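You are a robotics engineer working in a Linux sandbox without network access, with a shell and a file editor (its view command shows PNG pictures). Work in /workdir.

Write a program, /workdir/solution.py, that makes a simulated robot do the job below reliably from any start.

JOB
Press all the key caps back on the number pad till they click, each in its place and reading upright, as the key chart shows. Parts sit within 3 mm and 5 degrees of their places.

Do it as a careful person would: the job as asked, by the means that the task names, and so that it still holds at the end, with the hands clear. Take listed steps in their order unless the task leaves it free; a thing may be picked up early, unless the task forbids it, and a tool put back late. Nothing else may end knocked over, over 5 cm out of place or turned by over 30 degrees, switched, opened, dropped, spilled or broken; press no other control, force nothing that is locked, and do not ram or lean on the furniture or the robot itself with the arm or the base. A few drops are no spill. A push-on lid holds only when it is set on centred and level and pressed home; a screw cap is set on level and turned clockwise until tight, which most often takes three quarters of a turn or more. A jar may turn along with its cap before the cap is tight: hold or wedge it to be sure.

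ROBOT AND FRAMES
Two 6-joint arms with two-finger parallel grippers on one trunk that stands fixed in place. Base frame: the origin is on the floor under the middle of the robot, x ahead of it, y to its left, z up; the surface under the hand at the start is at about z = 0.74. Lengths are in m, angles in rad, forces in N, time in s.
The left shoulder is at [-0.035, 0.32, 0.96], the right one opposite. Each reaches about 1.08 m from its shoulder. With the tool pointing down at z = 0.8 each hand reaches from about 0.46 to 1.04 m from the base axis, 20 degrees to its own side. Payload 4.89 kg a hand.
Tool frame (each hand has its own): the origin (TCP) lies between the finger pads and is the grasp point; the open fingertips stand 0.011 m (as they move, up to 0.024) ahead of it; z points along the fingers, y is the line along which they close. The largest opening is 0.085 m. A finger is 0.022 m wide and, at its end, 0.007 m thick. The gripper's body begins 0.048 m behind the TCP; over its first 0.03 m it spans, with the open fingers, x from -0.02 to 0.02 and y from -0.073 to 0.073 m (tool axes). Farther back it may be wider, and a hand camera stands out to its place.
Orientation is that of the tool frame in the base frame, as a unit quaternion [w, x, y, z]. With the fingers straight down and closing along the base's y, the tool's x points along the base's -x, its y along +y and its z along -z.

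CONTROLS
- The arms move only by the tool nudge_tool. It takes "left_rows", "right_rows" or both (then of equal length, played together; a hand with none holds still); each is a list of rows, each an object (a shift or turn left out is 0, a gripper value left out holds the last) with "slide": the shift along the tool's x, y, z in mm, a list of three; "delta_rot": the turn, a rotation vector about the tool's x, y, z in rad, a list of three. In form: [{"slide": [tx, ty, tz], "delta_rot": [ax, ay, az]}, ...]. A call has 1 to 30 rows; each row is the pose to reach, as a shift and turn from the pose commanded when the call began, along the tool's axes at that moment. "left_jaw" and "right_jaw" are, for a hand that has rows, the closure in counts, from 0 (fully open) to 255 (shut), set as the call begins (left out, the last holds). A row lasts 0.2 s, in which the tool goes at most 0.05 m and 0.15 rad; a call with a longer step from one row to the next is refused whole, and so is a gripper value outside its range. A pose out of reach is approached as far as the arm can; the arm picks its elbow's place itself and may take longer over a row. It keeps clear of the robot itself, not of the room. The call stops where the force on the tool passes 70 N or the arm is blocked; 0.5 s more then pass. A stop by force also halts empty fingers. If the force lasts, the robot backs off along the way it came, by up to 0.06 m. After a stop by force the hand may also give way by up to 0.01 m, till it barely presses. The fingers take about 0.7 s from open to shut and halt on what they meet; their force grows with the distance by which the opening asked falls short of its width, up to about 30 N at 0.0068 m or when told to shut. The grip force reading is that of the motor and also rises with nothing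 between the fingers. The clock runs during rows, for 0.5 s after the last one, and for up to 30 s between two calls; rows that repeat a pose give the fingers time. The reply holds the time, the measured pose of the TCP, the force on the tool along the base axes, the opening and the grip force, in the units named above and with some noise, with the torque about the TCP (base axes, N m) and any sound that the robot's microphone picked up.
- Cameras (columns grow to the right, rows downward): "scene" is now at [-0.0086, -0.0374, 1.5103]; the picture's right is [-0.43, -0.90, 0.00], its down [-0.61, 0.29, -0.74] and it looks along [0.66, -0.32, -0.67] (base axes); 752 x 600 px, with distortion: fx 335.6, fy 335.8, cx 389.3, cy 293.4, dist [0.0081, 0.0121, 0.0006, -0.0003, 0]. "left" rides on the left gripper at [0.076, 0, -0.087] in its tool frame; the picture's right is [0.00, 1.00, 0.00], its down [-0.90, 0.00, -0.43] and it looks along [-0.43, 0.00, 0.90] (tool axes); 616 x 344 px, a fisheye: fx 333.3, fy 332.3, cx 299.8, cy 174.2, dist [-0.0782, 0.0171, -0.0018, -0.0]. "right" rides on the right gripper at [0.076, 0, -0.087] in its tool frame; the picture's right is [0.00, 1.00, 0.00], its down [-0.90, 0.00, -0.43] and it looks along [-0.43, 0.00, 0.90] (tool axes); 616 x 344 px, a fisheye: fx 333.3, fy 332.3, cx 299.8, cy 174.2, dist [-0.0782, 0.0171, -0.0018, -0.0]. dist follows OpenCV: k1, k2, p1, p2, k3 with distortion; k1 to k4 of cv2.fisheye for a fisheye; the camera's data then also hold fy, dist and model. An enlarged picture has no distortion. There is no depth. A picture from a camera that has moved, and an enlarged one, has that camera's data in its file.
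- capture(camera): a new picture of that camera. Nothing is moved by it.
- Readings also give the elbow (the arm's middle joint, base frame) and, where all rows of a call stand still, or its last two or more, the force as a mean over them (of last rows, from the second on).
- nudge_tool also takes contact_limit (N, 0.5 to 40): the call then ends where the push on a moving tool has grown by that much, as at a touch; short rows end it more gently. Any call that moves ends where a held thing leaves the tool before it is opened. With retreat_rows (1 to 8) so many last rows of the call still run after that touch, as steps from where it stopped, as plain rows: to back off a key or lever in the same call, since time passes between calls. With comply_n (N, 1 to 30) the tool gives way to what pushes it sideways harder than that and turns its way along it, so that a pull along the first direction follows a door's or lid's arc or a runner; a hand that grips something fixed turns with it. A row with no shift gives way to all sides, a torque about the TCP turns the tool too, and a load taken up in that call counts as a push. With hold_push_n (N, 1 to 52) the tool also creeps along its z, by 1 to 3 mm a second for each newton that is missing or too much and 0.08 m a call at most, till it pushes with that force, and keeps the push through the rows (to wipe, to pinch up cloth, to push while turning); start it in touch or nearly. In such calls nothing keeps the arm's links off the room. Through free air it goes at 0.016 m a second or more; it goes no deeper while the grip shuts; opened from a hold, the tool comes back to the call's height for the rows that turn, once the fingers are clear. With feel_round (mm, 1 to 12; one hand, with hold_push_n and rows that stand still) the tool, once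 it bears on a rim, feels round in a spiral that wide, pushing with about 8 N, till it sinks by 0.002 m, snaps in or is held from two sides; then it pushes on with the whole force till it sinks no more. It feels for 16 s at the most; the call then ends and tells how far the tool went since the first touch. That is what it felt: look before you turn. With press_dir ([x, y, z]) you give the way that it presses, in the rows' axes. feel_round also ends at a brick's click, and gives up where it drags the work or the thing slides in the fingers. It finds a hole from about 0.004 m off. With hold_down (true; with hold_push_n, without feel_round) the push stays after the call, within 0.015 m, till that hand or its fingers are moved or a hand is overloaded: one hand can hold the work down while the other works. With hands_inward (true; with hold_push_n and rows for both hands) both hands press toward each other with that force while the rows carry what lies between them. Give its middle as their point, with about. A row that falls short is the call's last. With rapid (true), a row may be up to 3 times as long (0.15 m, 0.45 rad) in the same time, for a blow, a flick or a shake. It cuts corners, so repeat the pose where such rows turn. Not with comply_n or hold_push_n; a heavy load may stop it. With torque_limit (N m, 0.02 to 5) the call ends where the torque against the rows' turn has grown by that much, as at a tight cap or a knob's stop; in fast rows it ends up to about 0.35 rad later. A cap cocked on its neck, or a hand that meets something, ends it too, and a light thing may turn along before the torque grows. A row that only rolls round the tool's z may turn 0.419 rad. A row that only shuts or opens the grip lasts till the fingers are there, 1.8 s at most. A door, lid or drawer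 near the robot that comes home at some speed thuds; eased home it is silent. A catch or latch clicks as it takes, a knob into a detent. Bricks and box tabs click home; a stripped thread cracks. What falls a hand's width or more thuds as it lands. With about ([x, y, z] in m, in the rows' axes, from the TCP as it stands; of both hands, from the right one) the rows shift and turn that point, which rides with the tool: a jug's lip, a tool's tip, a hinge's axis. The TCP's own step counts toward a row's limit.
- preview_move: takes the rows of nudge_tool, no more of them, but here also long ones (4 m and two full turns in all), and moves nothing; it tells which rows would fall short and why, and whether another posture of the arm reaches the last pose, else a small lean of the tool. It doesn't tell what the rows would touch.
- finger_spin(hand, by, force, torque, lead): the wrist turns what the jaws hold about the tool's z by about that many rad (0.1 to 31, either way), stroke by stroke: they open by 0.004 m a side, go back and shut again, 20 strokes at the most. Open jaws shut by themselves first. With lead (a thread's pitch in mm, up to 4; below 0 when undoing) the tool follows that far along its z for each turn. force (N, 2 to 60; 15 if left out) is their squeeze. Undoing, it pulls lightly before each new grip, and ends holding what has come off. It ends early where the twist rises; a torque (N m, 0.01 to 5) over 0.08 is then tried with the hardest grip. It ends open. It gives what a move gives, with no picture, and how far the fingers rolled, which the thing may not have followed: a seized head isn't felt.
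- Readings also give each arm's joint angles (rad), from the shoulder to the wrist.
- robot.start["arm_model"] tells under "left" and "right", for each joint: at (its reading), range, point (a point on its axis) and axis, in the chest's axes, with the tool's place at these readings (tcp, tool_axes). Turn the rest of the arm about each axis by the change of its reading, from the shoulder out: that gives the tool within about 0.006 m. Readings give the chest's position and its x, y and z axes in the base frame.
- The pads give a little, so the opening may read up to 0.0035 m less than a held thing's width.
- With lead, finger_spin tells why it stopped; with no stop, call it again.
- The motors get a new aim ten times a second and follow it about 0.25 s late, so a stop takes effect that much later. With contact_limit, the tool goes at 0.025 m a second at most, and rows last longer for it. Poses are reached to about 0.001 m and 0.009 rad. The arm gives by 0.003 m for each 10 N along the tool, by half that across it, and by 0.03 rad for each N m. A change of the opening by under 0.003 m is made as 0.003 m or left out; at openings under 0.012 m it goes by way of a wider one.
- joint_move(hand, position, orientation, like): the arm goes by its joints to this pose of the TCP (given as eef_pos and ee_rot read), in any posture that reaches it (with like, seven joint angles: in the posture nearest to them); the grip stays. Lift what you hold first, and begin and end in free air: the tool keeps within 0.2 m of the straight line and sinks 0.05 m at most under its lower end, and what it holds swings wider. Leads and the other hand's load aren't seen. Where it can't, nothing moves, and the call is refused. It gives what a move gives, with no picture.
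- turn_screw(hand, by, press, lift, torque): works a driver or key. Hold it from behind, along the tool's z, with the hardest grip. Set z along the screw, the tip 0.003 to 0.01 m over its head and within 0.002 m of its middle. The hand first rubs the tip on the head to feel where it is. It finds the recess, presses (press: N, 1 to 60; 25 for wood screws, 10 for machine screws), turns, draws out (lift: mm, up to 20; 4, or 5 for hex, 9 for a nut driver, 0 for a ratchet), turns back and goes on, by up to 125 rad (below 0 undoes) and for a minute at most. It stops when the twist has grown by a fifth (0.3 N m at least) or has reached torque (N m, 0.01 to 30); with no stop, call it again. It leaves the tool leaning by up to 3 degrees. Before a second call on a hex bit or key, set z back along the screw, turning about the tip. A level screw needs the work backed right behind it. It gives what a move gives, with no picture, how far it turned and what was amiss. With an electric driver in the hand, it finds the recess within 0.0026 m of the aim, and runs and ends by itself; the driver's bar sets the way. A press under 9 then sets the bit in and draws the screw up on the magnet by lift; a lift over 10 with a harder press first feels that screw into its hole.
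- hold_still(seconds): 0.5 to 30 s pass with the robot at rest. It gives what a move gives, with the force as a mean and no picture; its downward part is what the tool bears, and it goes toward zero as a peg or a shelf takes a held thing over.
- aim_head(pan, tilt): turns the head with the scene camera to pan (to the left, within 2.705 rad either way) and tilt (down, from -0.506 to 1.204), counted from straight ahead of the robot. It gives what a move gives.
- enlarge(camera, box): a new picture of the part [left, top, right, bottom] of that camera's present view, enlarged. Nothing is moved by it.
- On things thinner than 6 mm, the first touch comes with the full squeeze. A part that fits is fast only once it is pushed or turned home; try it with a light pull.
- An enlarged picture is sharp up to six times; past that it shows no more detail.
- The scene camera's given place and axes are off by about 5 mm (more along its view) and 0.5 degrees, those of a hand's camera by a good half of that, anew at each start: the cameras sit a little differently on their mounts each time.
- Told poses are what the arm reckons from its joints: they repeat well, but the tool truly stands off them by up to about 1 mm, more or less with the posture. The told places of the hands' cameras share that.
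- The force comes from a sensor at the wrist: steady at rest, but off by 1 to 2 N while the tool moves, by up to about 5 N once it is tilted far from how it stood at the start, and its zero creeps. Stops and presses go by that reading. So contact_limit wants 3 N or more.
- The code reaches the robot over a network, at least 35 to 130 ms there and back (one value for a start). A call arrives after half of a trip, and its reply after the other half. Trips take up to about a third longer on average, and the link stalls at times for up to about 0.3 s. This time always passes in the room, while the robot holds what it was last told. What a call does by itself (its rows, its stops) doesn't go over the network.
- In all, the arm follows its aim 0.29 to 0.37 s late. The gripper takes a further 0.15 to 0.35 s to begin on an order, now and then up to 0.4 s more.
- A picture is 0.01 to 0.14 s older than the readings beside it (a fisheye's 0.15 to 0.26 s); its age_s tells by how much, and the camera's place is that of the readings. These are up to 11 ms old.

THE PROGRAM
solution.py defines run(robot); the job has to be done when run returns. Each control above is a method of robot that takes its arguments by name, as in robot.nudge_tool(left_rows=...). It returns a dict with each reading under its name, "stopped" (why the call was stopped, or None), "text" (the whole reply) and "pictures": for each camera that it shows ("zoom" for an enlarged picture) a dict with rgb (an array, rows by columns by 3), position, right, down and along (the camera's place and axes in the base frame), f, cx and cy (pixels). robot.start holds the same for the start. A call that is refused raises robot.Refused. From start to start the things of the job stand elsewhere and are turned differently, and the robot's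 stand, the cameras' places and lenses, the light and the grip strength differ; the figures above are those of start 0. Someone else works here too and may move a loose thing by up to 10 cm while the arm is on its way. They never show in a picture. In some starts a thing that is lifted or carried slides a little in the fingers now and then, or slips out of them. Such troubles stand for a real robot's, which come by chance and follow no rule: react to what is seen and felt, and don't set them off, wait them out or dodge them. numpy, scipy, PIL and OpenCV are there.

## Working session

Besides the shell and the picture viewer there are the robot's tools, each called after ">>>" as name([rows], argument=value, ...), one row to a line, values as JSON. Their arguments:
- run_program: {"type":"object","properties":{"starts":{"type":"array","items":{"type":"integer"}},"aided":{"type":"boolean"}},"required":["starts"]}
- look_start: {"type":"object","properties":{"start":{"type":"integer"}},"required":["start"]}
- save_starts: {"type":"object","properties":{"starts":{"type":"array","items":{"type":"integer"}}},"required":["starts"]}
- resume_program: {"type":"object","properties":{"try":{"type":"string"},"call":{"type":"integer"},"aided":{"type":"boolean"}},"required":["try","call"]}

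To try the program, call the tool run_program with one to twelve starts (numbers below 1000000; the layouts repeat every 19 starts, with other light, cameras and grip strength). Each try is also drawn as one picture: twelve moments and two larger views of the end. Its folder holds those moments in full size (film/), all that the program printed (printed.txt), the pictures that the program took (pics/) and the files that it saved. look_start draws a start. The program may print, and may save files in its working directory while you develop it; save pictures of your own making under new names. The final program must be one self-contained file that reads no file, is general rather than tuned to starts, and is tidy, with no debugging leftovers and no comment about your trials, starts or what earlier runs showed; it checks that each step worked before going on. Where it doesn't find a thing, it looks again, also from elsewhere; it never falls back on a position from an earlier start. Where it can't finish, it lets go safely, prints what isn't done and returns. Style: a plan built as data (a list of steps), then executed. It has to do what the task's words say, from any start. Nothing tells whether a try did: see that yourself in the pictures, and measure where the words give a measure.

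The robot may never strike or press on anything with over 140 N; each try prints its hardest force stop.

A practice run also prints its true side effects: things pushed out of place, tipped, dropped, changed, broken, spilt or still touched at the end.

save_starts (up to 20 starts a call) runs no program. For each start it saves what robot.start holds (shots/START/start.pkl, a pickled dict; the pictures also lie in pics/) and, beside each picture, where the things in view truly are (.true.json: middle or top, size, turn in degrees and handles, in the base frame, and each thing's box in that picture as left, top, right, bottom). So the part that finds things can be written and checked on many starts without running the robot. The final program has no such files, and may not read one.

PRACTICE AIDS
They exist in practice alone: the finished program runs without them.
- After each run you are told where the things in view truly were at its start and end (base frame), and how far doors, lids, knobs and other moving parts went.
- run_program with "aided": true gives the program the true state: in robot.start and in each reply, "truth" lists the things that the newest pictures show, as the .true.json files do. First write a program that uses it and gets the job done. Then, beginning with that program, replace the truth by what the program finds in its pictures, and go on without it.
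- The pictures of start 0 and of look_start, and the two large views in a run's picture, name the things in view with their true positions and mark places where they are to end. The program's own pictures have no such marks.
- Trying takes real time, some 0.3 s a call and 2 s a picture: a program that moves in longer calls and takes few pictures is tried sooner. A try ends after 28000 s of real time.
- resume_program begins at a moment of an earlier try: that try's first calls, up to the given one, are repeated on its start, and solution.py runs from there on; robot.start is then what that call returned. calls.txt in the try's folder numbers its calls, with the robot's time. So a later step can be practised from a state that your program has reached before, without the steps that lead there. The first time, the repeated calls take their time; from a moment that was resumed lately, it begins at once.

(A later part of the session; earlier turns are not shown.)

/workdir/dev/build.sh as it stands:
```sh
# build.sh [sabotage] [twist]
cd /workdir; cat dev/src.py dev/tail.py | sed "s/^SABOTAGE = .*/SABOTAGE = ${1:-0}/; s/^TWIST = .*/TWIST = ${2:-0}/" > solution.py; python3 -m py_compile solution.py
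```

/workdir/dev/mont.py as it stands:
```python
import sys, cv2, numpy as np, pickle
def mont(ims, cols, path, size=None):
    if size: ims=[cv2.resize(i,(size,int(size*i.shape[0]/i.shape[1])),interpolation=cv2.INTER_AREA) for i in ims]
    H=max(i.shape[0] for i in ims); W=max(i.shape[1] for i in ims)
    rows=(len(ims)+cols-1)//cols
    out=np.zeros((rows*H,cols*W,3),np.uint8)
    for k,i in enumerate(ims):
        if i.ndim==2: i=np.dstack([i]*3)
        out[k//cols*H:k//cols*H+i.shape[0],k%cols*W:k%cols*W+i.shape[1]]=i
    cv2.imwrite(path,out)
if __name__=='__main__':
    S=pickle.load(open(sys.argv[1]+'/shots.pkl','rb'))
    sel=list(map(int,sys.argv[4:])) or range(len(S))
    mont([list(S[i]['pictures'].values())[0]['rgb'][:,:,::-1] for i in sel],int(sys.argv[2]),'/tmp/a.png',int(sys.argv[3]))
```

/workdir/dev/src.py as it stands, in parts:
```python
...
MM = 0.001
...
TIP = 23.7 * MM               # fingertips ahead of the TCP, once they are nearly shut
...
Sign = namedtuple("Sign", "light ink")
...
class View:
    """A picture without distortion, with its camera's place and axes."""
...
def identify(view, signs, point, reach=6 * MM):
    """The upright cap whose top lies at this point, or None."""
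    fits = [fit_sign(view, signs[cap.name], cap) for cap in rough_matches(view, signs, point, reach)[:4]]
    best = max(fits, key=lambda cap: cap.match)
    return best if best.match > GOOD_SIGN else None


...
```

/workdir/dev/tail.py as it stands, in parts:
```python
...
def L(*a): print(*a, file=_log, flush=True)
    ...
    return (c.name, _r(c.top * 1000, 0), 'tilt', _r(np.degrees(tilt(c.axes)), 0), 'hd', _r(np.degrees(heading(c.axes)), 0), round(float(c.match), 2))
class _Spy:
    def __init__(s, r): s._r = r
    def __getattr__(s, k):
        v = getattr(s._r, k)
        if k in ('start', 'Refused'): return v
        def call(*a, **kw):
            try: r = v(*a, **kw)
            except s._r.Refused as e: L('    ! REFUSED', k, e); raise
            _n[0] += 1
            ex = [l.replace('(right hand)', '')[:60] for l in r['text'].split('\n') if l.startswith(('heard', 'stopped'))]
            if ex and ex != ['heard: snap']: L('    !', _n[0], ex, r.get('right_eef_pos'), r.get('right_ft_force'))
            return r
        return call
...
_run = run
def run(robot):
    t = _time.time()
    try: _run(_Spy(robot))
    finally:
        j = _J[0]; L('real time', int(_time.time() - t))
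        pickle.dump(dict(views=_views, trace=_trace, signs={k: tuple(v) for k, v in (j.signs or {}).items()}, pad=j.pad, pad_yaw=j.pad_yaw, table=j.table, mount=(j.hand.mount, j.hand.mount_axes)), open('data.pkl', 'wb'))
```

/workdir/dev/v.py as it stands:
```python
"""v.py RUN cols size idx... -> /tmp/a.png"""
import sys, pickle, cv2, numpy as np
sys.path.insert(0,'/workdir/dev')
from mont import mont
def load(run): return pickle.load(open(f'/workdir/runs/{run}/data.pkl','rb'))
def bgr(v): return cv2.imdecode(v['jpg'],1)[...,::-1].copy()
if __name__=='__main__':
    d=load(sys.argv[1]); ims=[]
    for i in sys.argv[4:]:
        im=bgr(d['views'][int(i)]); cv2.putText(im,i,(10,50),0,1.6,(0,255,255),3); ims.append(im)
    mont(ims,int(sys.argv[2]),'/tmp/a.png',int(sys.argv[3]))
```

>>> run_program(starts=[103,104,105,106])

```text
start 103: the program ran to its end; ended at 25595 s after 12249 calls; force stops 0; side effects: none; picture: runs/014_start103/film.png
truly, at the start (base frame, m): num lock key cap middle [0.599, -0.322, 0.746], turned 168.0 degrees; slash key cap middle [0.696, -0.348, 0.746], turned 114.0 degrees; star key cap middle [0.589, -0.391, 0.746], turned 28.0 degrees; minus key cap middle [0.487, -0.473, 0.746], turned 124.0 degrees; seven key cap middle [0.482, -0.429, 0.746], turned 164.0 degrees; eight key cap middle [0.681, -0.391, 0.746], turned 85.0 degrees; nine key cap middle [0.693, -0.667, 0.746], turned 165.0 degrees; plus key cap middle [0.7, -0.284, 0.746], turned -64.0 degrees; four key cap middle [0.727, -0.628, 0.746], turned 28.0 degrees; five key cap middle [0.726, -0.745, 0.746], turned 160.0 degrees; six key cap middle [0.616, -0.67, 0.746], turned 59.0 degrees; one key cap middle [0.562, -0.609, 0.746], turned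 -67.0 degrees; two key cap middle [0.67, -0.238, 0.746], turned -82.0 degrees; three key cap middle [0.532, -0.407, 0.746], turned 58.0 degrees; enter key cap middle [0.817, -0.274, 0.746], turned 52.0 degrees; zero key cap middle [0.42, -0.37, 0.746], turned -159.0 degrees
truly, at the end (base frame, m): num lock key cap middle [0.497, -0.57, 0.767], turned -180.0 degrees; slash key cap middle [0.478, -0.57, 0.767], turned -180.0 degrees; star key cap middle [0.459, -0.57, 0.767], turned -178.0 degrees; minus key cap middle [0.44, -0.571, 0.767], turned 178.0 degrees; seven key cap middle [0.497, -0.551, 0.767], turned 179.0 degrees; eight key cap middle [0.478, -0.551, 0.767], turned -179.0 degrees; nine key cap middle [0.459, -0.551, 0.767], turned -179.0 degrees; plus key cap middle [0.44, -0.542, 0.767], turned -179.0 degrees; four key cap middle [0.497, -0.532, 0.767], turned -180.0 degrees; five key cap middle [0.478, -0.532, 0.767], turned 180.0 degrees; six key cap middle [0.459, -0.532, 0.767], turned 180.0 degrees; one key cap middle [0.497, -0.513, 0.767], turned -179.0 degrees; two key cap middle [0.643, -0.475, 0.746], turned -70.0 degrees; three key cap middle [0.459, -0.513, 0.767], turned 177.0 degrees; enter key cap middle [0.628, -0.518, 0.746], turned -82.0 degrees; zero key cap middle [0.623, -0.47, 0.746], turned -94.0 degrees
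two: it slipped out of the fingers
three: it did not settle on its stem
enter: the fingers met something beside it
zero: it did not go onto its stem
dot: it did not go onto its stem
slash: the fingers met something beside it
star: the fingers did not shut on it
minus: the fingers met something beside it
seven: the fingers did not shut on it
eight: the fingers met something beside it
nine: the fingers did not shut on it
plus: the fingers did not shut on it
four: the fingers did not shut on it
five: it could not be measured
six: the fingers did not shut on it
one: it could not be measured
two: the fingers met something beside it
three: the fingers met something beside it
enter: the fingers did not shut on it
zero: the fingers met something beside it
dot: the fingers met something beside it
Not done: slash, star, minus, seven, eight, nine, plus, four, five, six, one, two, three, enter, zero, dot

start 104: the program ran to its end; ended at 3191 s after 1824 calls; force stops 0; side effects: none; picture: runs/014_start104/film.png
truly, at the start (base frame, m): num lock key cap middle [0.6, -0.195, 0.746], turned 59.0 degrees; slash key cap middle [0.579, -0.363, 0.746], turned 63.0 degrees; star key cap middle [0.61, -0.243, 0.746], turned -145.0 degrees; minus key cap middle [0.539, -0.411, 0.746], turned 105.0 degrees; seven key cap middle [0.665, -0.534, 0.746], turned 147.0 degrees; eight key cap middle [0.406, -0.482, 0.746], turned -164.0 degrees; nine key cap middle [0.491, -0.327, 0.746], turned -111.0 degrees; plus key cap middle [0.762, -0.332, 0.746], turned -107.0 degrees; four key cap middle [0.486, -0.514, 0.746], turned 146.0 degrees; five key cap middle [0.482, -0.429, 0.746], turned -149.0 degrees; six key cap middle [0.632, -0.606, 0.746], turned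 -34.0 degrees; one key cap middle [0.638, -0.299, 0.746], turned -122.0 degrees; two key cap middle [0.443, -0.284, 0.746], turned -132.0 degrees; three key cap middle [0.567, -0.297, 0.746], turned -47.0 degrees; enter key cap middle [0.787, -0.436, 0.746], turned -135.0 degrees; zero key cap middle [0.811, -0.714, 0.746], turned -71.0 degrees
truly, at the end (base frame, m): num lock key cap middle [0.696, -0.411, 0.767], turned -88.0 degrees; slash key cap middle [0.696, -0.43, 0.767], turned -90.0 degrees; star key cap middle [0.696, -0.449, 0.767], turned -90.0 degrees; minus key cap middle [0.696, -0.468, 0.767], turned -89.0 degrees; seven key cap middle [0.677, -0.411, 0.767], turned -90.0 degrees; eight key cap middle [0.677, -0.43, 0.767], turned -92.0 degrees; nine key cap middle [0.677, -0.449, 0.767], turned -90.0 degrees; plus key cap middle [0.668, -0.468, 0.767], turned -90.0 degrees; four key cap middle [0.658, -0.411, 0.767], turned -90.0 degrees; five key cap middle [0.658, -0.43, 0.767], turned -92.0 degrees; six key cap middle [0.658, -0.449, 0.767], turned -90.0 degrees; one key cap middle [0.639, -0.411, 0.767], turned -92.0 degrees; two key cap middle [0.639, -0.43, 0.767], turned -90.0 degrees; three key cap middle [0.639, -0.449, 0.767], turned -91.0 degrees; enter key cap middle [0.63, -0.468, 0.767], turned -90.0 degrees; zero key cap middle [0.62, -0.421, 0.767], turned -91.0 degrees
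two: the fingers did not shut on it
All key caps are pressed home.

start 105: the program ran to its end; ended at 11572 s after 6330 calls; force stops 0; side effects: none; picture: runs/014_start105/film.png
truly, at the start (base frame, m): num lock key cap middle [0.797, -0.345, 0.746], turned 142.0 degrees; slash key cap middle [0.866, -0.285, 0.746], turned -180.0 degrees; star key cap middle [0.639, -0.499, 0.746], turned -17.0 degrees; minus key cap middle [0.82, -0.199, 0.746], turned -156.0 degrees; seven key cap middle [0.823, -0.561, 0.746], turned 155.0 degrees; eight key cap middle [0.724, -0.641, 0.746], turned 8.0 degrees; nine key cap middle [0.679, -0.464, 0.746], turned -54.0 degrees; plus key cap middle [0.655, -0.226, 0.746], turned 25.0 degrees; four key cap middle [0.791, -0.64, 0.746], turned -6.0 degrees; five key cap middle [0.624, -0.348, 0.746], turned -172.0 degrees; six key cap middle [0.725, -0.6, 0.746], turned 100.0 degrees; one key cap middle [0.717, -0.393, 0.746], turned 119.0 degrees; two key cap middle [0.576, -0.569, 0.746], turned 10.0 degrees; three key cap middle [0.829, -0.264, 0.746], turned 129.0 degrees; enter key cap middle [0.693, -0.339, 0.746], turned -16.0 degrees; zero key cap middle [0.707, -0.252, 0.746], turned -71.0 degrees
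truly, at the end (base frame, m): num lock key cap middle [0.853, -0.412, 0.767], turned -90.0 degrees; slash key cap middle [0.853, -0.431, 0.767], turned -90.0 degrees; star key cap middle [0.853, -0.45, 0.767], turned -91.0 degrees; minus key cap middle [0.853, -0.469, 0.767], turned -89.0 degrees; seven key cap middle [0.834, -0.412, 0.767], turned -91.0 degrees; eight key cap middle [0.834, -0.431, 0.767], turned -90.0 degrees; nine key cap middle [0.834, -0.45, 0.767], turned -92.0 degrees; plus key cap middle [0.825, -0.469, 0.767], turned -90.0 degrees; four key cap middle [0.815, -0.412, 0.767], turned -90.0 degrees; five key cap middle [0.815, -0.431, 0.767], turned -89.0 degrees; six key cap middle [0.815, -0.45, 0.767], turned -90.0 degrees; one key cap middle [0.796, -0.412, 0.767], turned -89.0 degrees; two key cap middle [0.796, -0.431, 0.767], turned -85.0 degrees; three key cap middle [0.641, -0.468, 0.746], turned 92.0 degrees; enter key cap middle [0.665, -0.441, 0.746], turned -93.0 degrees; zero key cap middle [0.762, -0.365, 0.746], turned -106.0 degrees
two: the fingers did not shut on it
three: it did not go onto its stem
enter: it did not go onto its stem
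zero: it did not go onto its stem
dot: the fingers met something beside it
num lock: the fingers met something beside it
slash: the fingers met something beside it
star: the fingers met something beside it
minus: the fingers met something beside it
seven: the fingers met something beside it
eight: the fingers met something beside it
nine: the fingers met something beside it
plus: the fingers met something beside it
four: the fingers met something beside it
five: the fingers met something beside it
six: the fingers met something beside it
one: the fingers met something beside it
two: the fingers met something beside it
three: it did not go onto its stem
enter: it did not go onto its stem
zero: it did not go onto its stem
dot: it did not go onto its stem
Not done: num lock, slash, star, minus, seven, eight, nine, plus, four, five, six, one, two, three, enter, zero, dot

start 106: the program ran to its end; ended at 25 s after 22 calls; force stops 0; side effects: none; picture: runs/014_start106/film.png
truly, at the start (base frame, m): num lock key cap middle [0.54, -0.27, 0.746], turned -162.0 degrees; slash key cap middle [0.41, -0.679, 0.746], turned -53.0 degrees; star key cap middle [0.353, -0.337, 0.746], turned -178.0 degrees; minus key cap middle [0.632, -0.2, 0.746], turned 159.0 degrees; seven key cap middle [0.46, -0.443, 0.746], turned 44.0 degrees; eight key cap middle [0.583, -0.562, 0.746], turned -19.0 degrees; nine key cap middle [0.385, -0.465, 0.746], turned -120.0 degrees; plus key cap middle [0.611, -0.255, 0.746], turned 22.0 degrees; four key cap middle [0.693, -0.721, 0.746], turned 81.0 degrees; five key cap middle [0.651, -0.558, 0.746], turned 150.0 degrees; six key cap middle [0.434, -0.525, 0.746], turned -74.0 degrees; one key cap middle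 [0.594, -0.324, 0.746], turned -67.0 degrees; two key cap middle [0.564, -0.229, 0.746], turned -81.0 degrees; three key cap middle [0.679, -0.364, 0.746], turned 82.0 degrees; enter key cap middle [0.725, -0.331, 0.746], turned -35.0 degrees; zero key cap middle [0.519, -0.536, 0.746], turned -100.0 degrees
truly, at the end (base frame, m): num lock key cap middle [0.54, -0.27, 0.746], turned -162.0 degrees; slash key cap middle [0.41, -0.679, 0.746], turned -53.0 degrees; star key cap middle [0.353, -0.337, 0.746], turned -178.0 degrees; minus key cap middle [0.632, -0.2, 0.746], turned 159.0 degrees; seven key cap middle [0.46, -0.443, 0.746], turned 44.0 degrees; eight key cap middle [0.583, -0.562, 0.746], turned -19.0 degrees; nine key cap middle [0.385, -0.465, 0.746], turned -120.0 degrees; plus key cap middle [0.611, -0.255, 0.746], turned 22.0 degrees; four key cap middle [0.693, -0.721, 0.746], turned 81.0 degrees; five key cap middle [0.651, -0.558, 0.746], turned 150.0 degrees; six key cap middle [0.434, -0.525, 0.746], turned -74.0 degrees; one key cap middle [0.594, -0.324, 0.746], turned -67.0 degrees; two key cap middle [0.564, -0.229, 0.746], turned -81.0 degrees; three key cap middle [0.679, -0.364, 0.746], turned 82.0 degrees; enter key cap middle [0.725, -0.331, 0.746], turned -35.0 degrees; zero key cap middle [0.519, -0.536, 0.746], turned -100.0 degrees
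Stopped: the key chart could not be read
Not done: num lock, slash, star, minus, seven, eight, nine, plus, four, five, six, one, two, three, enter, zero, dot
```

```bash
cd /workdir; wc -l runs/014*/log.txt; grep -h "real time" runs/014*/log.txt; grep -vE "^  (held|pressed|take|rest)" runs/014_start104/log.txt | sed 's/the force on the tool changed by as much as/touch/; s/stopped in //' | cut -c1-135 | awk 'NR<=95'
```

```text
  2039 runs/014_start103/log.txt
   290 runs/014_start104/log.txt
  1435 runs/014_start105/log.txt
     2 runs/014_start106/log.txt
  3766 total
real time 20822
real time 1617
real time 6657
real time 14
    ! 15 ['row 10 : the force on the tool changed by as much'] [0.5217, -0.4585, 0.7635] [-0.5, 0.6, 0.1]
pad [657.7, -439.2, 763.6] 0.13 table 739.8 mount [73.5, 0.6, -80.2] call 37
survey 17 0.98 call 102
('num lock', [600.0, -194.0, 752.0], 'tilt', 0.0, 'hd', 149.0, 0.97) call 105 view 55
('slash', [579.0, -362.0, 752.0], 'tilt', 0.0, 'hd', 154.0, 0.99) call 130 view 59
  SABOTAGE twist -7.7
('star', [609.0, -242.0, 752.0], 'tilt', 0.0, 'hd', -55.0, 0.98) call 155 view 63
('minus', [539.0, -410.0, 752.0], 'tilt', 0.0, 'hd', -165.0, 0.98) call 180 view 67
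  SABOTAGE twist -4.4
('seven', [665.0, -534.0, 752.0], 'tilt', 0.0, 'hd', -122.0, 1.0) call 208 view 71
  SABOTAGE drop
  TROUBLE carry it slipped out of the fingers call 219 view 71
  new things (0, 0) [[835.0, -244.0], [601.0, -560.0]] call 228
('seven', [594.0, -548.0, 752.0], 'tilt', 0.0, 'hd', 29.0, 1.0) call 231 view 76
('eight', [406.0, -481.0, 752.0], 'tilt', 0.0, 'hd', -74.0, 1.0) call 256 view 80
  SABOTAGE drop
  TROUBLE carry it slipped out of the fingers call 267 view 80
  new things (0, 0) [[657.0, -445.0], [835.0, -256.0], [858.0, -622.0], [837.0, -628.0]] call 277
  examine [657.0, -445.0] ('dot', [647.0, -444.0, 774.0], 'tilt', 38.0, 'hd', -93.0, 0.68) call 286 view 89
  firm [651.0, -445.0, 796.0] yaw -3.0 w 18.8 depth 7.0
  examine [526.0, -441.0] ('dot', [526.0, -441.0, 752.0], 'tilt', 3.0, 'hd', -87.0, 0.59) call 311 view 94
('eight', [527.0, -441.0, 752.0], 'tilt', 0.0, 'hd', -89.0, 1.0) call 314 view 95
('nine', [491.0, -327.0, 752.0], 'tilt', 0.0, 'hd', -21.0, 1.0) call 339 view 99
('plus', [762.0, -332.0, 752.0], 'tilt', 0.0, 'hd', -17.0, 0.99) call 370 view 103
('four', [486.0, -513.0, 752.0], 'tilt', 0.0, 'hd', -124.0, 1.0) call 396 view 107
  SABOTAGE drop
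  TROUBLE carry it slipped out of the fingers call 407 view 107
  new things (0, 0) [[595.0, -379.0]] call 415
  new things (0, 0) [[858.0, -623.0], [550.0, -351.0]] call 423
('four', [543.0, -340.0, 752.0], 'tilt', 0.0, 'hd', 134.0, 1.0) call 426 view 115
('five', [482.0, -428.0, 752.0], 'tilt', 0.0, 'hd', -59.0, 1.0) call 451 view 119
('six', [632.0, -605.0, 752.0], 'tilt', 0.0, 'hd', 56.0, 1.0) call 476 view 123
  squared [0.0213, 0.0143, 0.022, 0.022]
('one', [638.0, -298.0, 752.0], 'tilt', 0.0, 'hd', -32.0, 1.0) call 511 view 128
  SABOTAGE drop
  TROUBLE carry it slipped out of the fingers call 522 view 128
('one', [641.0, -380.0, 752.0], 'tilt', 0.0, 'hd', 22.0, 1.0) call 533 view 132
  firm [638.0, -371.0, 768.0] yaw -69.0 w 18.2 depth 7.0
  examine [518.0, -439.0] ('dot', [518.0, -439.0, 752.0], 'tilt', 3.0, 'hd', 1.0, 0.59) call 557 view 137
  TROUBLE bring there was no room to take it call 557 view 137
('one', [518.0, -439.0, 752.0], 'tilt', 0.0, 'hd', 1.0, 1.0) call 561 view 138
('two', [442.0, -284.0, 752.0], 'tilt', 0.0, 'hd', -42.0, 0.99) call 586 view 142
  SABOTAGE drop
  TROUBLE carry it slipped out of the fingers call 597 view 142
  new things (0, 0) [[556.0, -405.0], [835.0, -254.0]] call 607
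  examine [556.0, -405.0] ('dot', [558.0, -394.0, 748.0], 'tilt', 96.0, 'hd', -120.0, 0.62) call 616 view 151
  firm [555.0, -399.0, 775.0] yaw -39.0 w 14.2 depth 7.0
  examine [518.0, -439.0] ('dot', [523.0, -441.0, 748.0], 'tilt', 95.0, 'hd', -145.0, 0.6) call 641 view 156
  firm [517.0, -443.0, 775.0] yaw -75.0 w 13.7 depth 7.0
  examine [514.0, -401.0] ('dot', [520.0, -405.0, 747.0], 'tilt', 95.0, 'hd', -156.0, 0.6) call 666 view 161
  firm [515.0, -406.0, 774.0] yaw -78.0 w 13.6 depth 7.0
  examine [514.0, -457.0] ('dot', [520.0, -460.0, 747.0], 'tilt', 96.0, 'hd', 102.0, 0.63) call 691 view 166
  firm [514.0, -461.0, 774.0] yaw -78.0 w 13.8 depth 7.0
  examine [518.0, -419.0] ('dot', [524.0, -422.0, 747.0], 'tilt', 96.0, 'hd', 102.0, 0.63) call 717 view 171
  firm [518.0, -423.0, 774.0] yaw -78.0 w 13.8 depth 7.0
  examine [497.0, -465.0] ('dot', [503.0, -468.0, 748.0], 'tilt', 95.0, 'hd', 26.0, 0.63) call 742 view 176
  TROUBLE put_right it could not be stood on its foot call 742 view 176
  new things (0, 0) [[838.0, -639.0]] call 750
  examine [838.0, -639.0] ('zero', [827.0, -630.0, 750.0], 'tilt', 117.0, 'hd', -120.0, 0.46) call 759 view 183
  firm [833.0, -633.0, 787.0] yaw 87.0 w 27.7 depth 7.0
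    ! 766 ['row 1 : the force on the tool changed by as much '] [0.8326, -0.6332, 0.8106] [-0.8, 0.0, -1.8]
  TROUBLE take the fingers met something beside it call 766 view 184
  new things (0, 0) [[835.0, -639.0], [858.0, -485.0], [858.0, -549.0], [834.0, -583.0]] call 777
  examine [835.0, -639.0] ('zero', [833.0, -630.0, 749.0], 'tilt', 118.0, 'hd', -133.0, 0.47) call 786 view 194
  firm [839.0, -631.0, 786.0] yaw 12.0 w 40.7 depth 7.0
  TROUBLE take the fingers did not shut on it call 795 view 195
  new things (0, 0) [[838.0, -594.0], [838.0, -413.0], [837.0, -506.0], [836.0, -381.0]] call 806
  examine [838.0, -594.0] ('zero', [828.0, -578.0, 788.0], 'tilt', 52.0, 'hd', 19.0, 0.54) call 815 view 205
  firm [823.0, -578.0, 814.0] yaw 0.0 w 39.9 depth 7.0
  TROUBLE take the fingers did not shut on it call 824 view 206
  new things (0, 0) [[837.0, -411.0], [838.0, -595.0], [837.0, -533.0], [836.0, -358.0]] call 835
  examine [837.0, -411.0] ('zero', [819.0, -431.0, 779.0], 'tilt', 119.0, 'hd', -7.0, 0.59) call 844 view 216
  firm [822.0, -431.0, 810.0] yaw 0.0 w 38.1 depth 7.0
  TROUBLE take the fingers did not shut on it call 853 view 217
  new things (0, 0) [[838.0, -412.0], [836.0, -278.0], [837.0, -305.0], [837.0, -306.0]] call 864
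  examine [838.0, -412.0] ('zero', [821.0, -429.0, 776.0], 'tilt', 119.0, 'hd', -6.0, 0.58) call 873 view 227
  firm [817.0, -430.0, 807.0] yaw 0.0 w 37.9 depth 7.0
  TROUBLE take the fingers did not shut on it call 882 view 228
  new things (0, 0) [[838.0, -414.0], [836.0, -302.0], [836.0, -335.0], [837.0, -379.0]] call 893
  examine [838.0, -414.0] ('zero', [816.0, -431.0, 784.0], 'tilt', 118.0, 'hd', 166.0, 0.56) call 902 view 238
  firm [822.0, -432.0, 816.0] yaw 18.0 w 40.6 depth 7.0
  TROUBLE take the fingers did not shut on it call 911 view 239
  new things (0, 0) [[838.0, -412.0], [837.0, -601.0], [836.0, -313.0], [836.0, -275.0]] call 922
  examine [838.0, -412.0] ('zero', [820.0, -432.0, 777.0], 'tilt', 119.0, 'hd', 174.0, 0.59) call 931 view 249
  firm [829.0, -432.0, 808.0] yaw -3.0 w 37.5 depth 7.0
  TROUBLE take the fingers did not shut on it call 940 view 250
  new things (0, 0) [[839.0, -596.0], [838.0, -413.0], [838.0, -464.0], [837.0, -311.0]] call 951
  examine [839.0, -596.0] ('zero', [826.0, -580.0, 768.0], 'tilt', 117.0, 'hd', -167.0, 0.51) call 960 view 260
  firm [832.0, -580.0, 800.0] yaw 3.0 w 38.4 depth 7.0
  TROUBLE take the fingers did not shut on it call 970 view 261
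('three', [566.0, -296.0, 752.0], 'tilt', 0.0, 'hd', 43.0, 1.0) call 974 view 262
  SABOTAGE drop
  TROUBLE carry it slipped out of the fingers call 985 view 262
  new things (0, 0) [[616.0, -361.0], [838.0, -412.0], [836.0, -333.0], [836.0, -377.0]] call 997
  examine [616.0, -361.0] ('dot', [617.0, -348.0, 747.0], 'tilt', 96.0, 'hd', -88.0, 0.57) call 1006 view 273
```

```bash
cd /workdir && python3 - <<'E'
s=open('dev/tail.py').read()
s=s.replace("""        def call(*a, **kw):
""","""        def call(*a, **kw):
            if _time.time() - _T0 > 1300 or _n[0] > 1500: L('OUT OF TEST TIME'); raise _Stop()
""").replace("class _Spy:","_T0 = _time.time()\nclass _Stop(BaseException): pass\nclass _Spy:").replace("    try: _run(_Spy(robot))\n","    try: _run(_Spy(robot))\n    except _Stop: print('test cut')\n")
open('dev/tail.py','w').write(s)
E
cat > dev/t9.py <<'E'
import sys; sys.path.insert(0,'/workdir/dev')
import pickle, cv2, numpy as np
from mont import mont
ims=[]
for s in range(19):
    st=pickle.load(open(f'/workdir/shots/{s}/start.pkl','rb')); im=np.ascontiguousarray(st['pictures']['right']['rgb'][::-1,::-1,::-1]); cv2.putText(im,str(s),(10,50),0,1.6,(0,255,255),3); ims.append(im)
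mont(ims,4,'/tmp/a.png',380)
E
python3 dev/t9.py
```

```text
(no output)
```

View /tmp/a.png

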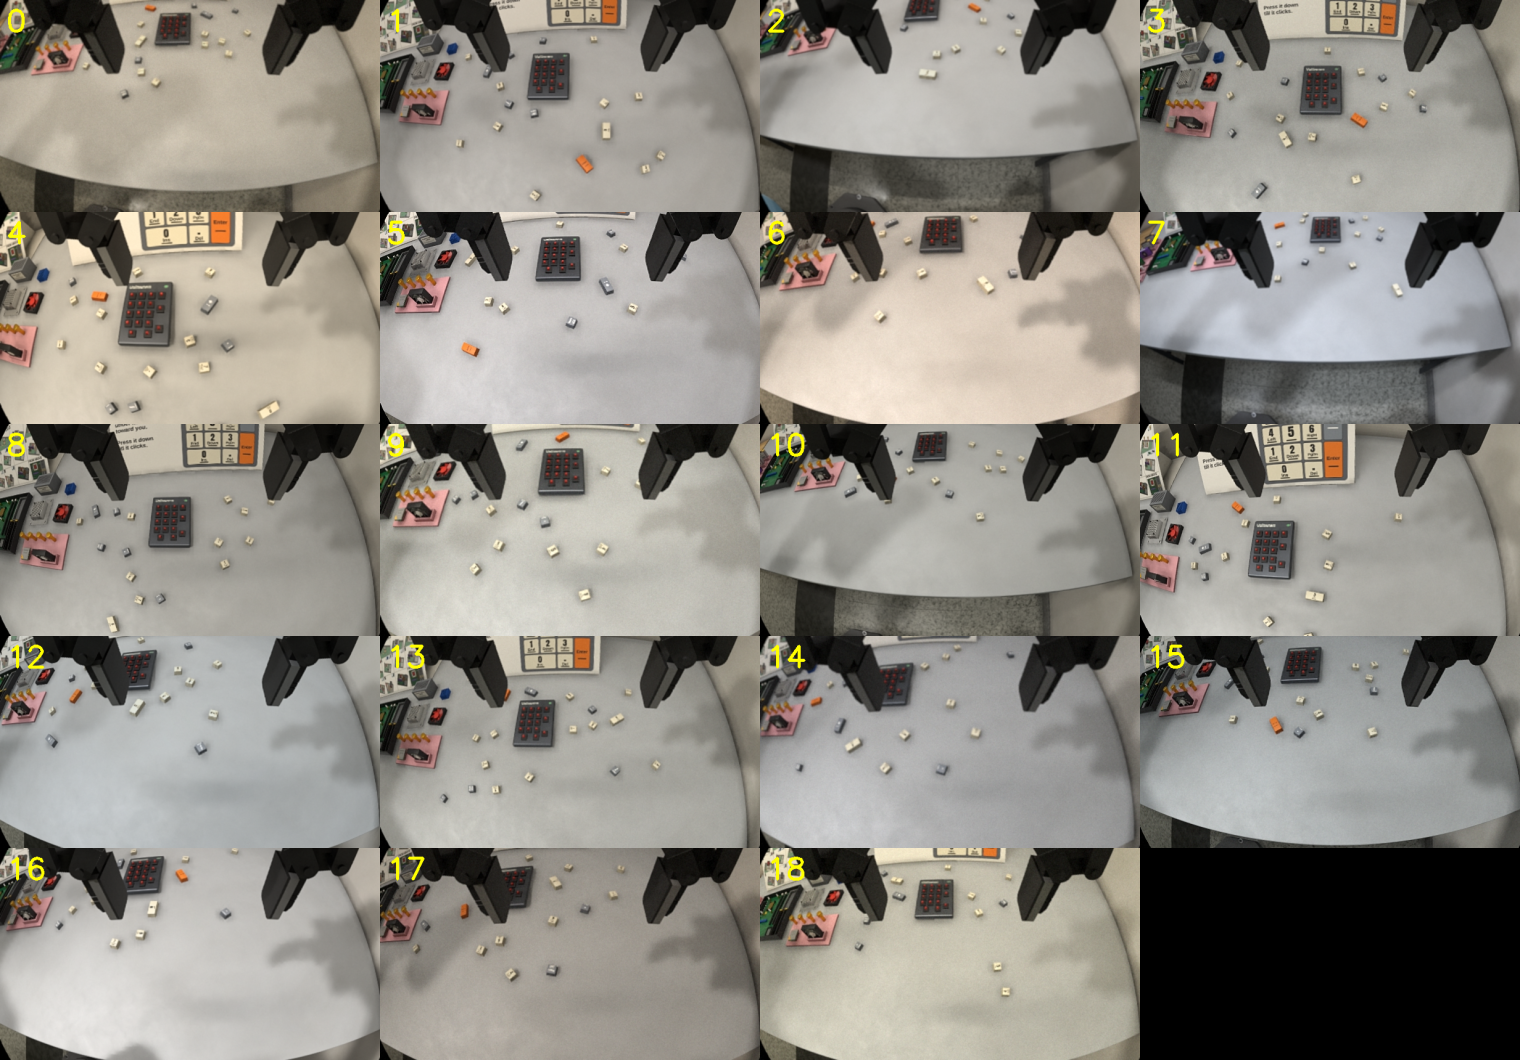

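```bash
cd /workdir && head -12 runs/014_start103/log.txt | cut -c1-150; cat runs/014_start106/log.txt; python3 - <<'E'
import json,glob
for s in (8,):
    t=json.load(open(glob.glob(f'shots/{s}/pics/*right.true.json')[0])); print([(x['name'],x['centre'][:2]) for x in t['things']][:5], len(t['things']), [x['name'] for x in t['things'] if 'key cap' not in x['name']])
E
ls runs/014_start103/film | head -20
```

```text
    ! 19 ['stopped in row 10 : the force on the tool changed by as much'] [0.5297, -0.4876, 0.7636] [-0.1, 0.0, 0.6]
pad [657.4, -489.7, 763.7] 0.08 table 739.9 mount [75.7, -2.9, -90.9] call 41
survey 17 0.97 call 102
('num lock', [599.0, -322.0, 752.0], 'tilt', 0.0, 'hd', -102.0, 0.96) call 105 view 51
  take [0.1, -0.0, 20.6] gap 0.0151 yaw -102.0 lean [0.0, 0.0]
  held [-0.3, 0.2, 0.0] -0.1 0.974 yaw 0.0 view 52
  rest 0.5 view 53
  pressed [(-0.1, 17.8, True)]
('slash', [696.0, -347.0, 752.0], 'tilt', 0.0, 'hd', -156.0, 1.0) call 130 view 55
  take [0.1, 0.0, 20.2] gap 0.0156 yaw -66.0 lean [0.0, 0.0]
  held [-0.1, 0.1, 0.0] -0.1 0.991 yaw 90.0 view 56
  rest -0.3 view 57
  TROUBLE read_chart the key chart could not be read call 20 view 4
real time 14
[('num lock key cap', [0.6, -0.322]), ('slash key cap', [0.696, -0.347]), ('star key cap', [0.589, -0.391]), ('minus key cap', [0.487, -0.473]), ('seven key cap', [0.482, -0.429])] 16 []
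00_0s.png
01_257s.png
02_958s.png
03_2742s.png
04_4154s.png
05_6286s.png
06_8596s.png
07_10574s.png
08_13009s.png
09_17728s.png
10_21770s.png
11_25595s.png
```

View /workdir/runs/014_start103/film.png

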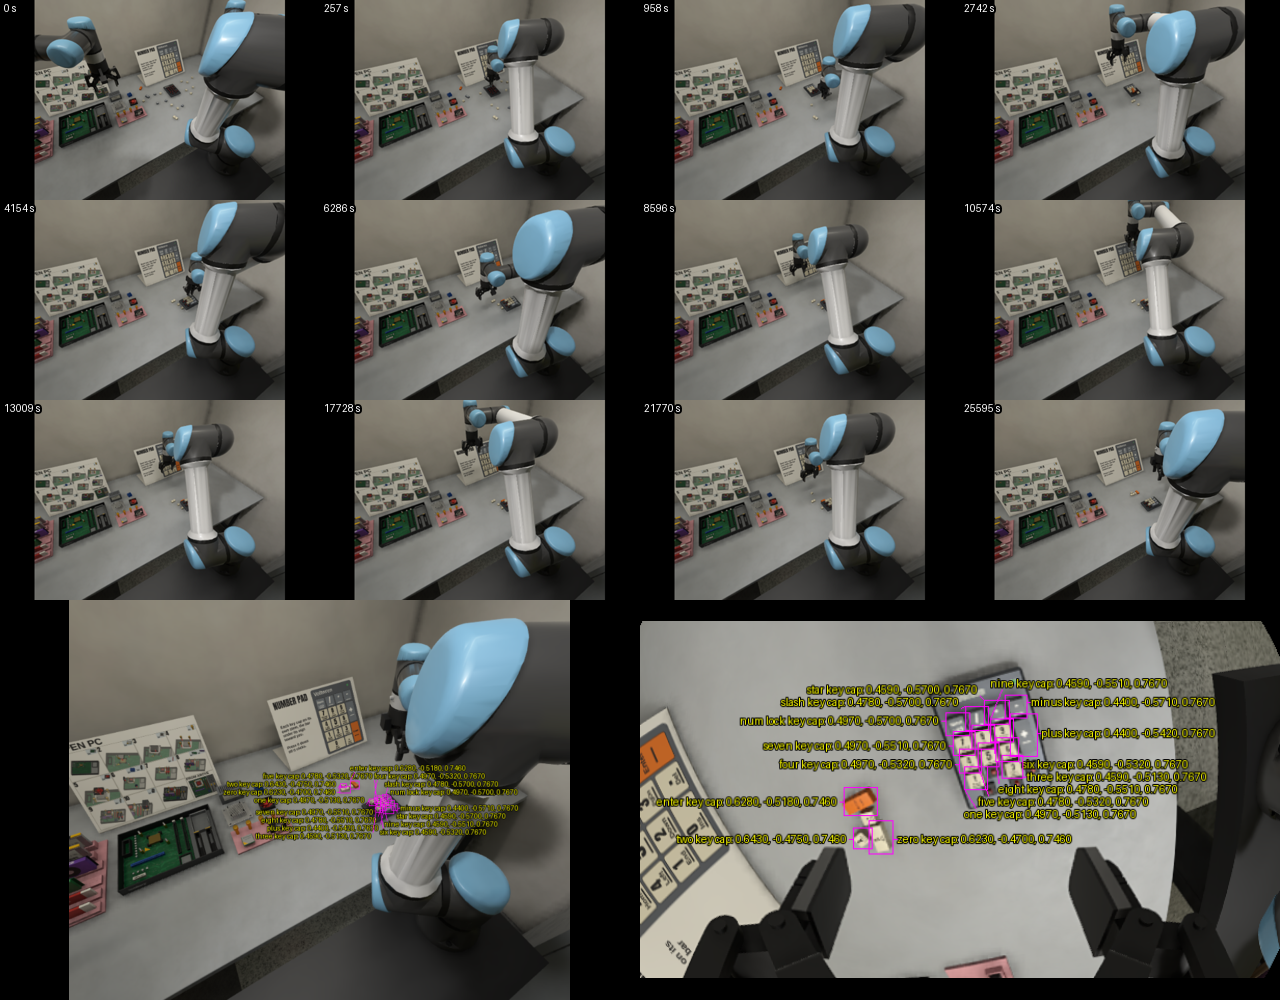

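```bash
cd /workdir; f() { sed 's/the force on the tool changed by as much[ as]*/touch/; s/stopped in //; s/\.0\b//g; s/'"'"'//g' | cut -c1-125; }; n=$(grep -n "^('two'" runs/014_start103/log.txt | head -1 | cut -d: -f1); sed -n "$n,+42p" runs/014_start103/log.txt | f; echo ======; head -2 runs/014_start105/log.txt | tail -1;  n=$(grep -n "^('two'" runs/014_start105/log.txt | head -1 | cut -d: -f1); sed -n "$n,+26p" runs/014_start105/log.txt | f; grep -h -A4 "twist" runs/014_start10[345]/log.txt | grep -E "twist|rest|squared" | sed 's/ view.*//; s/SABOTAGE//; s/\[.*//' | tr -d '\n' | cut -c1-700
```

```text
(two, [669, -238, 752], tilt, 0, hd, 8, 0.99) call 424 view 100
  take [0.5, -0, 20.6] gap 0.0151 yaw -82 lean [0, 0]
  held [-0.3, 0, 0] 0.3 0.94 yaw -90 view 101
  rest None view 102
  TROUBLE seat it did not settle on its stem call 440 view 102
  rest None view 103
  new things (0, 0) [[646, -480], [818, -649]] call 448
  examine [646, -480] (dot, [640, -479, 774], tilt, 3, hd, -91, 0.57) call 457 view 109
  firm [641, -480, 797] yaw 0 w 18.3 depth 1.4
  TROUBLE take the fingers did not shut on it call 466 view 110
    ! 467 [row 2 : the held thing left the tool; the command] [0.6406, -0.4804, 0.8315] [0, 0, -0.2]
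  rest None view 111
  new things (0, 0) [[646, -482], [634, -541], [674, -512], [666, -451]] call 474
  examine [646, -482] (zero, [639, -474, 774], tilt, 2, hd, -178, 0.6) call 483 view 117
  firm [640, -474, 797] yaw -87 w 19 depth 1.1
  take [0.3, -0.1, 23.2] gap 0.0139 yaw -87 lean [0, 2]
  examine [517, -490] (dot, [517, -499, 752], tilt, 2, hd, 91, 0.61) call 507 view 122
(two, [518, -499, 752], tilt, 0, hd, -0, 0.99) call 510 view 123
  take [0.1, 0, 20.8] gap 0.0151 yaw -0 lean [0, 0]
  held [-0.3, 0.2, 0] 0.5 0.956 yaw 0 view 124
    ! 520 [row 4 : touch] [0.6383, -0.4803, 0.8057] [-0.3, 0.4, 1.1]
  TROUBLE set_on_stem it did not go onto its stem call 520 view 124
(two, [518, -499, 752], tilt, 0, hd, -0, 0.99) call 530 view 125
  take [0, 0, 20.9] gap 0.0151 yaw 90 lean [0, 0]
  held [-0.3, 0.3, 0] -0.2 0.9 yaw 90 view 126
  SABOTAGE twist -4.1
    ! 540 [row 4 : touch] [0.6384, -0.4806, 0.8057] [-0.2, 0.4, 1]
  TROUBLE set_on_stem it did not go onto its stem call 540 view 126
(two, [519, -499, 752], tilt, 0, hd, -0, 0.99) call 550 view 127
  take [0.3, 0, 20.8] gap 0.0151 yaw -0 lean [0, 0]
  held [-0.5, 0.3, 0] -0 0.953 yaw 0 view 128
  SABOTAGE twist -7.1
    ! 560 [row 4 : touch] [0.6383, -0.4808, 0.806] [-0.5, 0.1, 1.5]
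  TROUBLE set_on_stem it did not go onto its stem call 560 view 128
    ! 564 [row 8 : touch] [0.5186, -0.4994, 0.7728] [-0.5, 0.4, 0.5]
(two, [519, -499, 752], tilt, 0, hd, -0, 0.99) call 570 view 129
  take [-0.1, 0, 21.1] gap 0.0151 yaw 90 lean [0, 0]
  held [-0.1, 0.3, 0] -0.3 0.896 yaw 90 view 130
    ! 580 [row 4 : touch] [0.6388, -0.48, 0.806] [-0.3, 0.6, 1.2]
  TROUBLE set_on_stem it did not go onto its stem call 580 view 130
    ! 584 [row 8 : touch] [0.5185, -0.4991, 0.7728] [0.1, 0.5, 0.3]
(two, [519, -499, 752], tilt, 0, hd, -0, 0.99) call 590 view 131
  take [0.3, 0, 20.8] gap 0.0151 yaw 90 lean [0, 0]
======
pad [808.3, -439.8, 763.8] -0.08 table 740.0 mount [76.2, -2.2, -87.6] call 38
(two, [576, -570, 752], tilt, 0, hd, 99, 0.99) call 910 view 222
  take [-0.3, -0, 20.6] gap 0.0151 yaw 99 lean [0, 0]
  held [-0.7, 0.1, 0] 0.1 0.936 yaw -0 view 223
  rest None view 224
  TROUBLE seat it did not settle on its stem call 926 view 224
  rest None view 225
  new things (0, 0) [[796, -430], [982, -596], [979, -281], [982, -264]] call 936
  examine [796, -430] (dot, [791, -429, 774], tilt, 4, hd, 90, 0.59) call 945 view 233
  firm [791, -429, 797] yaw 0 w 18.1 depth 1.5
  TROUBLE take the fingers did not shut on it call 954 view 234
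  rest None view 235
  new things (0, 0) [[796, -430], [986, -585], [982, -265], [818, -460]] call 963
  examine [796, -430] (dot, [791, -431, 774], tilt, 5, hd, 92, 0.58) call 972 view 242
  firm [791, -430, 797] yaw 90 w 18.5 depth 1.4
    ! 981 [heard: snap, row 2 : the held thing left the tool; the command] [0.7911, -0.4308, 0.7971] [-1.8, 0.3, 3.9]
  TROUBLE take the fingers did not shut on it call 981 view 243
    ! 982 [row 2 : the held thing left the tool; the command] [0.7907, -0.4306, 0.8306] [0.1, 0.5, 1]
  rest None view 244
  new things (0, 0) [[798, -430], [982, -595], [874, -420], [851, -453]] call 989
  examine [798, -430] (dot, [795, -432, 773], tilt, 2, hd, -174, 0.53) call 998 view 250
  firm [798, -431, 797] yaw 6 w 18 depth 0.2
  TROUBLE take the fingers did not shut on it call 1007 view 251
  rest None view 252
  new things (0, 0) [[798, -430], [875, -421], [983, -596], [853, -454]] call 1015
  examine [798, -430] (dot, [795, -432, 773], tilt, 3, hd, -86, 0.54) call 1024 view 258
  firm [796, -434, 797] yaw -87 w 18.4 depth 0.2
  TROUBLE take the fingers did not shut on it call 1033 view 259
   twist -4.4  rest 3.0  squared   rest 1.6   twist -9.2  rest -2.0   twist 5.5  rest -0.6   twist -4.1   twist -7.1   twist -6.1  rest None   twist -6.0  rest None   twist 7.2   twist -9.7   twist -6.9   twist 6.6   twist 9.8   twist 7.2   twist -7.7  rest -0.2   twist -4.4  rest 1.1   twist 9.4  rest 0.4   twist -9.6  rest -1.8   twist -6.4   twist -8.0   twist 8.7   twist -4.1   twist 4.1   twist -7.8   twist -6.9   twist 5.3   twist -7.0   twist 7.1   twist -7.2   twist 6.6   twist -5.5   twist -7.4
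```

```bash
cd /workdir && cat > dev/t10.py <<'E'
import sys; sys.path.insert(0,'/workdir/dev')
from src import *
from v import load,bgr
from mont import mont
ims=[]
for run,last in (('014_start103',103),('014_start105',225),('014_start104',150)):
    d=load(run); signs={k:Sign(*v) for k,v in d['signs'].items()}
    d['views']=d['views'][:330]
    def V(i):
        v=d['views'][i]; return View(cv2.imdecode(v['jpg'],1),v['f'],v['centre'],v['place'],v['axes'])
    out=[]
    for i,v in enumerate(d['views'][:last+1]):
        if v['half']==0.025:
            c=identify(V(i),signs,v['point'],5*MM)
            if c: out.append(f"{i}:{c.name}{np.round((c.top-v['point'])[:2]*1000,1).tolist()}")
    print(run,' '.join(out))
    if run!='014_start104': ims+=[bgr(d['views'][i]) for i in (last-2,last-1)]
mont(ims,4,'/tmp/a.png',330)
E
python3 dev/t10.py
```

```text
014_start103 53:num lock[0.3, 0.5] 57:slash[-0.4, 0.3] 61:star[0.4, 0.3] 62:star[0.3, 0.5] 66:minus[0.2, 0.5] 70:seven[-0.1, 0.6] 74:eight[0.6, -0.4] 78:nine[1.0, 0.1] 82:plus[0.6, -0.1] 86:four[0.5, -0.2] 90:five[1.2, 0.2] 94:six[0.8, -0.5] 98:one[0.9, -0.1] 102:two[2.0, 0.2] 103:two[2.1, -0.1]
014_start105 53:num lock[0.3, 0.0] 57:slash[0.5, -0.1] 75:star[0.6, 0.7] 85:minus[0.2, 0.7] 108:seven[0.8, 0.3] 112:eight[0.8, 0.0] 116:nine[0.3, -0.2] 120:plus[0.3, -0.3] 136:four[0.3, -0.4] 146:five[1.1, -0.3] 150:six[1.7, 0.8] 174:one[2.2, 0.3] 175:one[2.1, -0.1] 188:one[2.1, 0.8] 189:one[2.3, 0.5] 204:one[2.3, 0.8] 205:one[2.1, 0.6] 220:one[1.9, 0.7] 224:two[2.2, 1.0] 225:two[2.4, 1.0]
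014_start104 57:num lock[-0.3, -0.5] 61:slash[-0.5, -0.4] 65:star[0.6, 0.2] 69:minus[-0.5, 0.4] 78:seven[-0.1, -0.8] 97:eight[0.5, 0.2] 101:nine[-0.3, 0.8] 105:plus[0.4, 0.1] 117:four[-0.1, -0.4] 121:five[0.5, -0.2] 125:six[0.1, -0.3] 126:six[0.0, -0.2] 140:one[0.3, -0.6]
```

View /tmp/a.png

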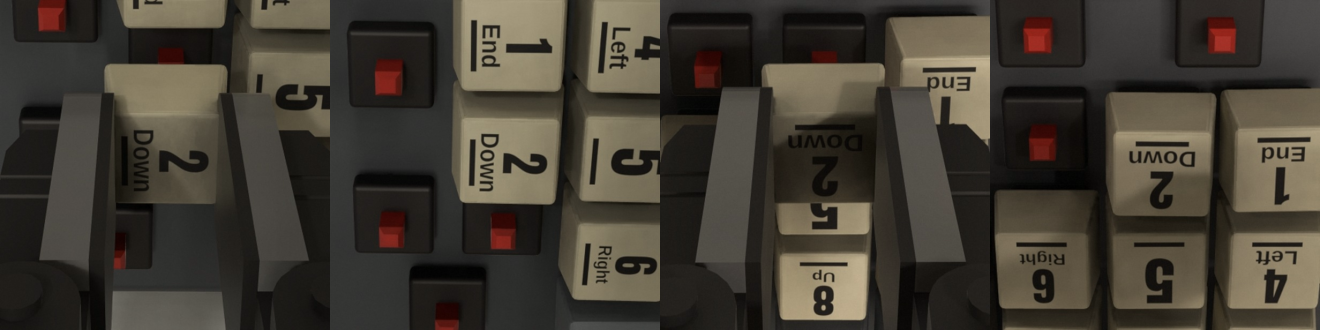

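```bash
cd /workdir && cat > dev/t11.py <<'E'
import sys; sys.path.insert(0,'/workdir/dev')
from src import *
from v import load
for run,last in (('014_start103',440),('014_start105',700),('014_start104',560)):
    d=load(run); T=d['trace']; rel=[]; pr=[]
    for k,t in enumerate(T):
        if t[0]>last: break
        if t[8].get('step')==1.2*MM and t[8].get('touch')==4:
            o=T[k+1]; rel.append(f"{(t[2][2]-TIP-d['table']-.033)*1000:.1f}/{t[5][2]:.1f}/{o[5][0]:.1f},{o[5][2]:.1f}")
        if t[5][2]>10:
            pr.append(f"{(t[2]-T[k-1][2])[0]*1000:.1f},{(t[2]-T[k-1][2])[1]*1000:.1f}|{t[5][0]:.1f},{t[5][1]:.1f}")
    print(run,'\n rel',' '.join(rel),'\n press',' '.join(pr))
d=load('014_start103'); T=d['trace']
w=[(t[0],t[5][2],round(t[2][2],3)) for t in T if t[5][2]<-0.8 and t[6]>.009 and t[6]<.04 and t[2][2]>.81][:12]; print(w)
print(np.percentile([t[5][2] for t in T if t[0]<440 and t[2][2]>.81 and t[8].get('rest',1)>=2],[0,5,50,95,100]))
E
python3 dev/t11.py
```

```text
014_start103 
 rel 0.3/-0.1/-0.2,0.0 0.5/0.0/0.3,0.4 0.6/0.5/-0.1,-0.4 0.6/0.9/-0.1,0.1 0.5/0.0/-0.4,-0.3 0.7/-0.1/-0.2,-0.4 0.6/-0.3/0.2,-0.6 0.7/0.0/0.2,-0.4 0.9/2.0/-0.1,0.1 0.4/1.0/0.4,0.0 0.6/0.3/-0.2,0.2 0.4/1.6/-0.3,0.2 
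 press 0.3,-0.2|-4.1,0.4 0.8,-0.4|-4.5,0.5 0.2,-0.3|-5.1,1.0 0.6,-0.6|-4.7,0.9 0.5,0.1|-4.6,0.4 1.0,1.2|-4.8,0.6 0.4,0.2|-4.0,1.1 0.4,0.2|-4.3,0.5 0.1,0.2|-3.7,1.3 0.0,-0.1|-4.5,1.5 0.5,0.0|-3.3,1.1 0.6,-0.2|-4.3,0.6
014_start105 
 rel 0.2/0.3/0.5,0.2 0.9/1.0/0.2,1.0 0.5/0.9/0.3,0.9 0.5/2.7/0.2,0.7 0.4/1.3/0.7,0.7 0.6/2.5/0.7,1.3 0.7/1.1/0.3,0.8 -0.0/0.7/0.4,1.1 0.8/1.0/0.8,1.2 0.5/1.0/0.8,1.8 0.5/1.6/-0.1,1.3 
 press 0.3,0.0|-3.4,0.4 0.1,0.2|-3.9,0.2 0.0,0.4|-4.1,0.1 0.3,0.2|-3.2,1.0 -0.1,0.0|-4.9,1.5 0.2,-0.2|-4.4,0.5 0.1,-0.2|-4.5,1.3 0.9,0.0|-3.8,1.5 0.5,0.1|-1.8,0.7 0.8,0.2|-4.2,1.1 0.3,0.0|-4.1,1.0
014_start104 
 rel 0.9/0.1/0.0,0.1 0.4/0.1/-0.3,-0.2 0.2/0.0/-0.4,-0.2 0.2/0.3/-0.1,-0.4 0.4/-0.4/0.0,-0.7 0.4/-0.5/0.3,-0.5 0.5/0.2/0.2,-0.1 0.8/-0.5/0.9,-0.7 0.5/-0.7/-0.3,-0.8 0.3/0.1/0.4,-0.1 0.8/-0.4/0.0,-0.6 
 press 0.6,0.0|-1.8,0.2 0.4,-0.1|-4.9,0.4 0.1,0.0|-5.3,0.9 0.3,-0.2|-4.7,0.2 0.2,0.1|-4.3,1.1 0.6,0.0|-4.3,1.1 0.6,-0.4|-4.5,0.5 0.6,-0.1|-4.8,1.2 0.2,0.0|-4.6,0.3 0.1,0.3|-3.9,0.5 0.6,-0.1|-3.3,0.8
[(304, -1.0, np.float64(0.812)), (941, -0.9, np.float64(0.812)), (954, -0.9, np.float64(0.812)), (958, -0.9, np.float64(0.812)), (982, -1.0, np.float64(1.05)), (988, -1.2, np.float64(0.815)), (990, -0.9, np.float64(0.815)), (994, -1.3, np.float64(0.812)), (995, -0.9, np.float64(0.864)), (1008, -1.0, np.float64(0.812)), (1012, -1.2, np.float64(0.812)), (1013, -1.3, np.float64(0.812))]
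[-1.  -0.5 -0.1  0.3  0.6]
```

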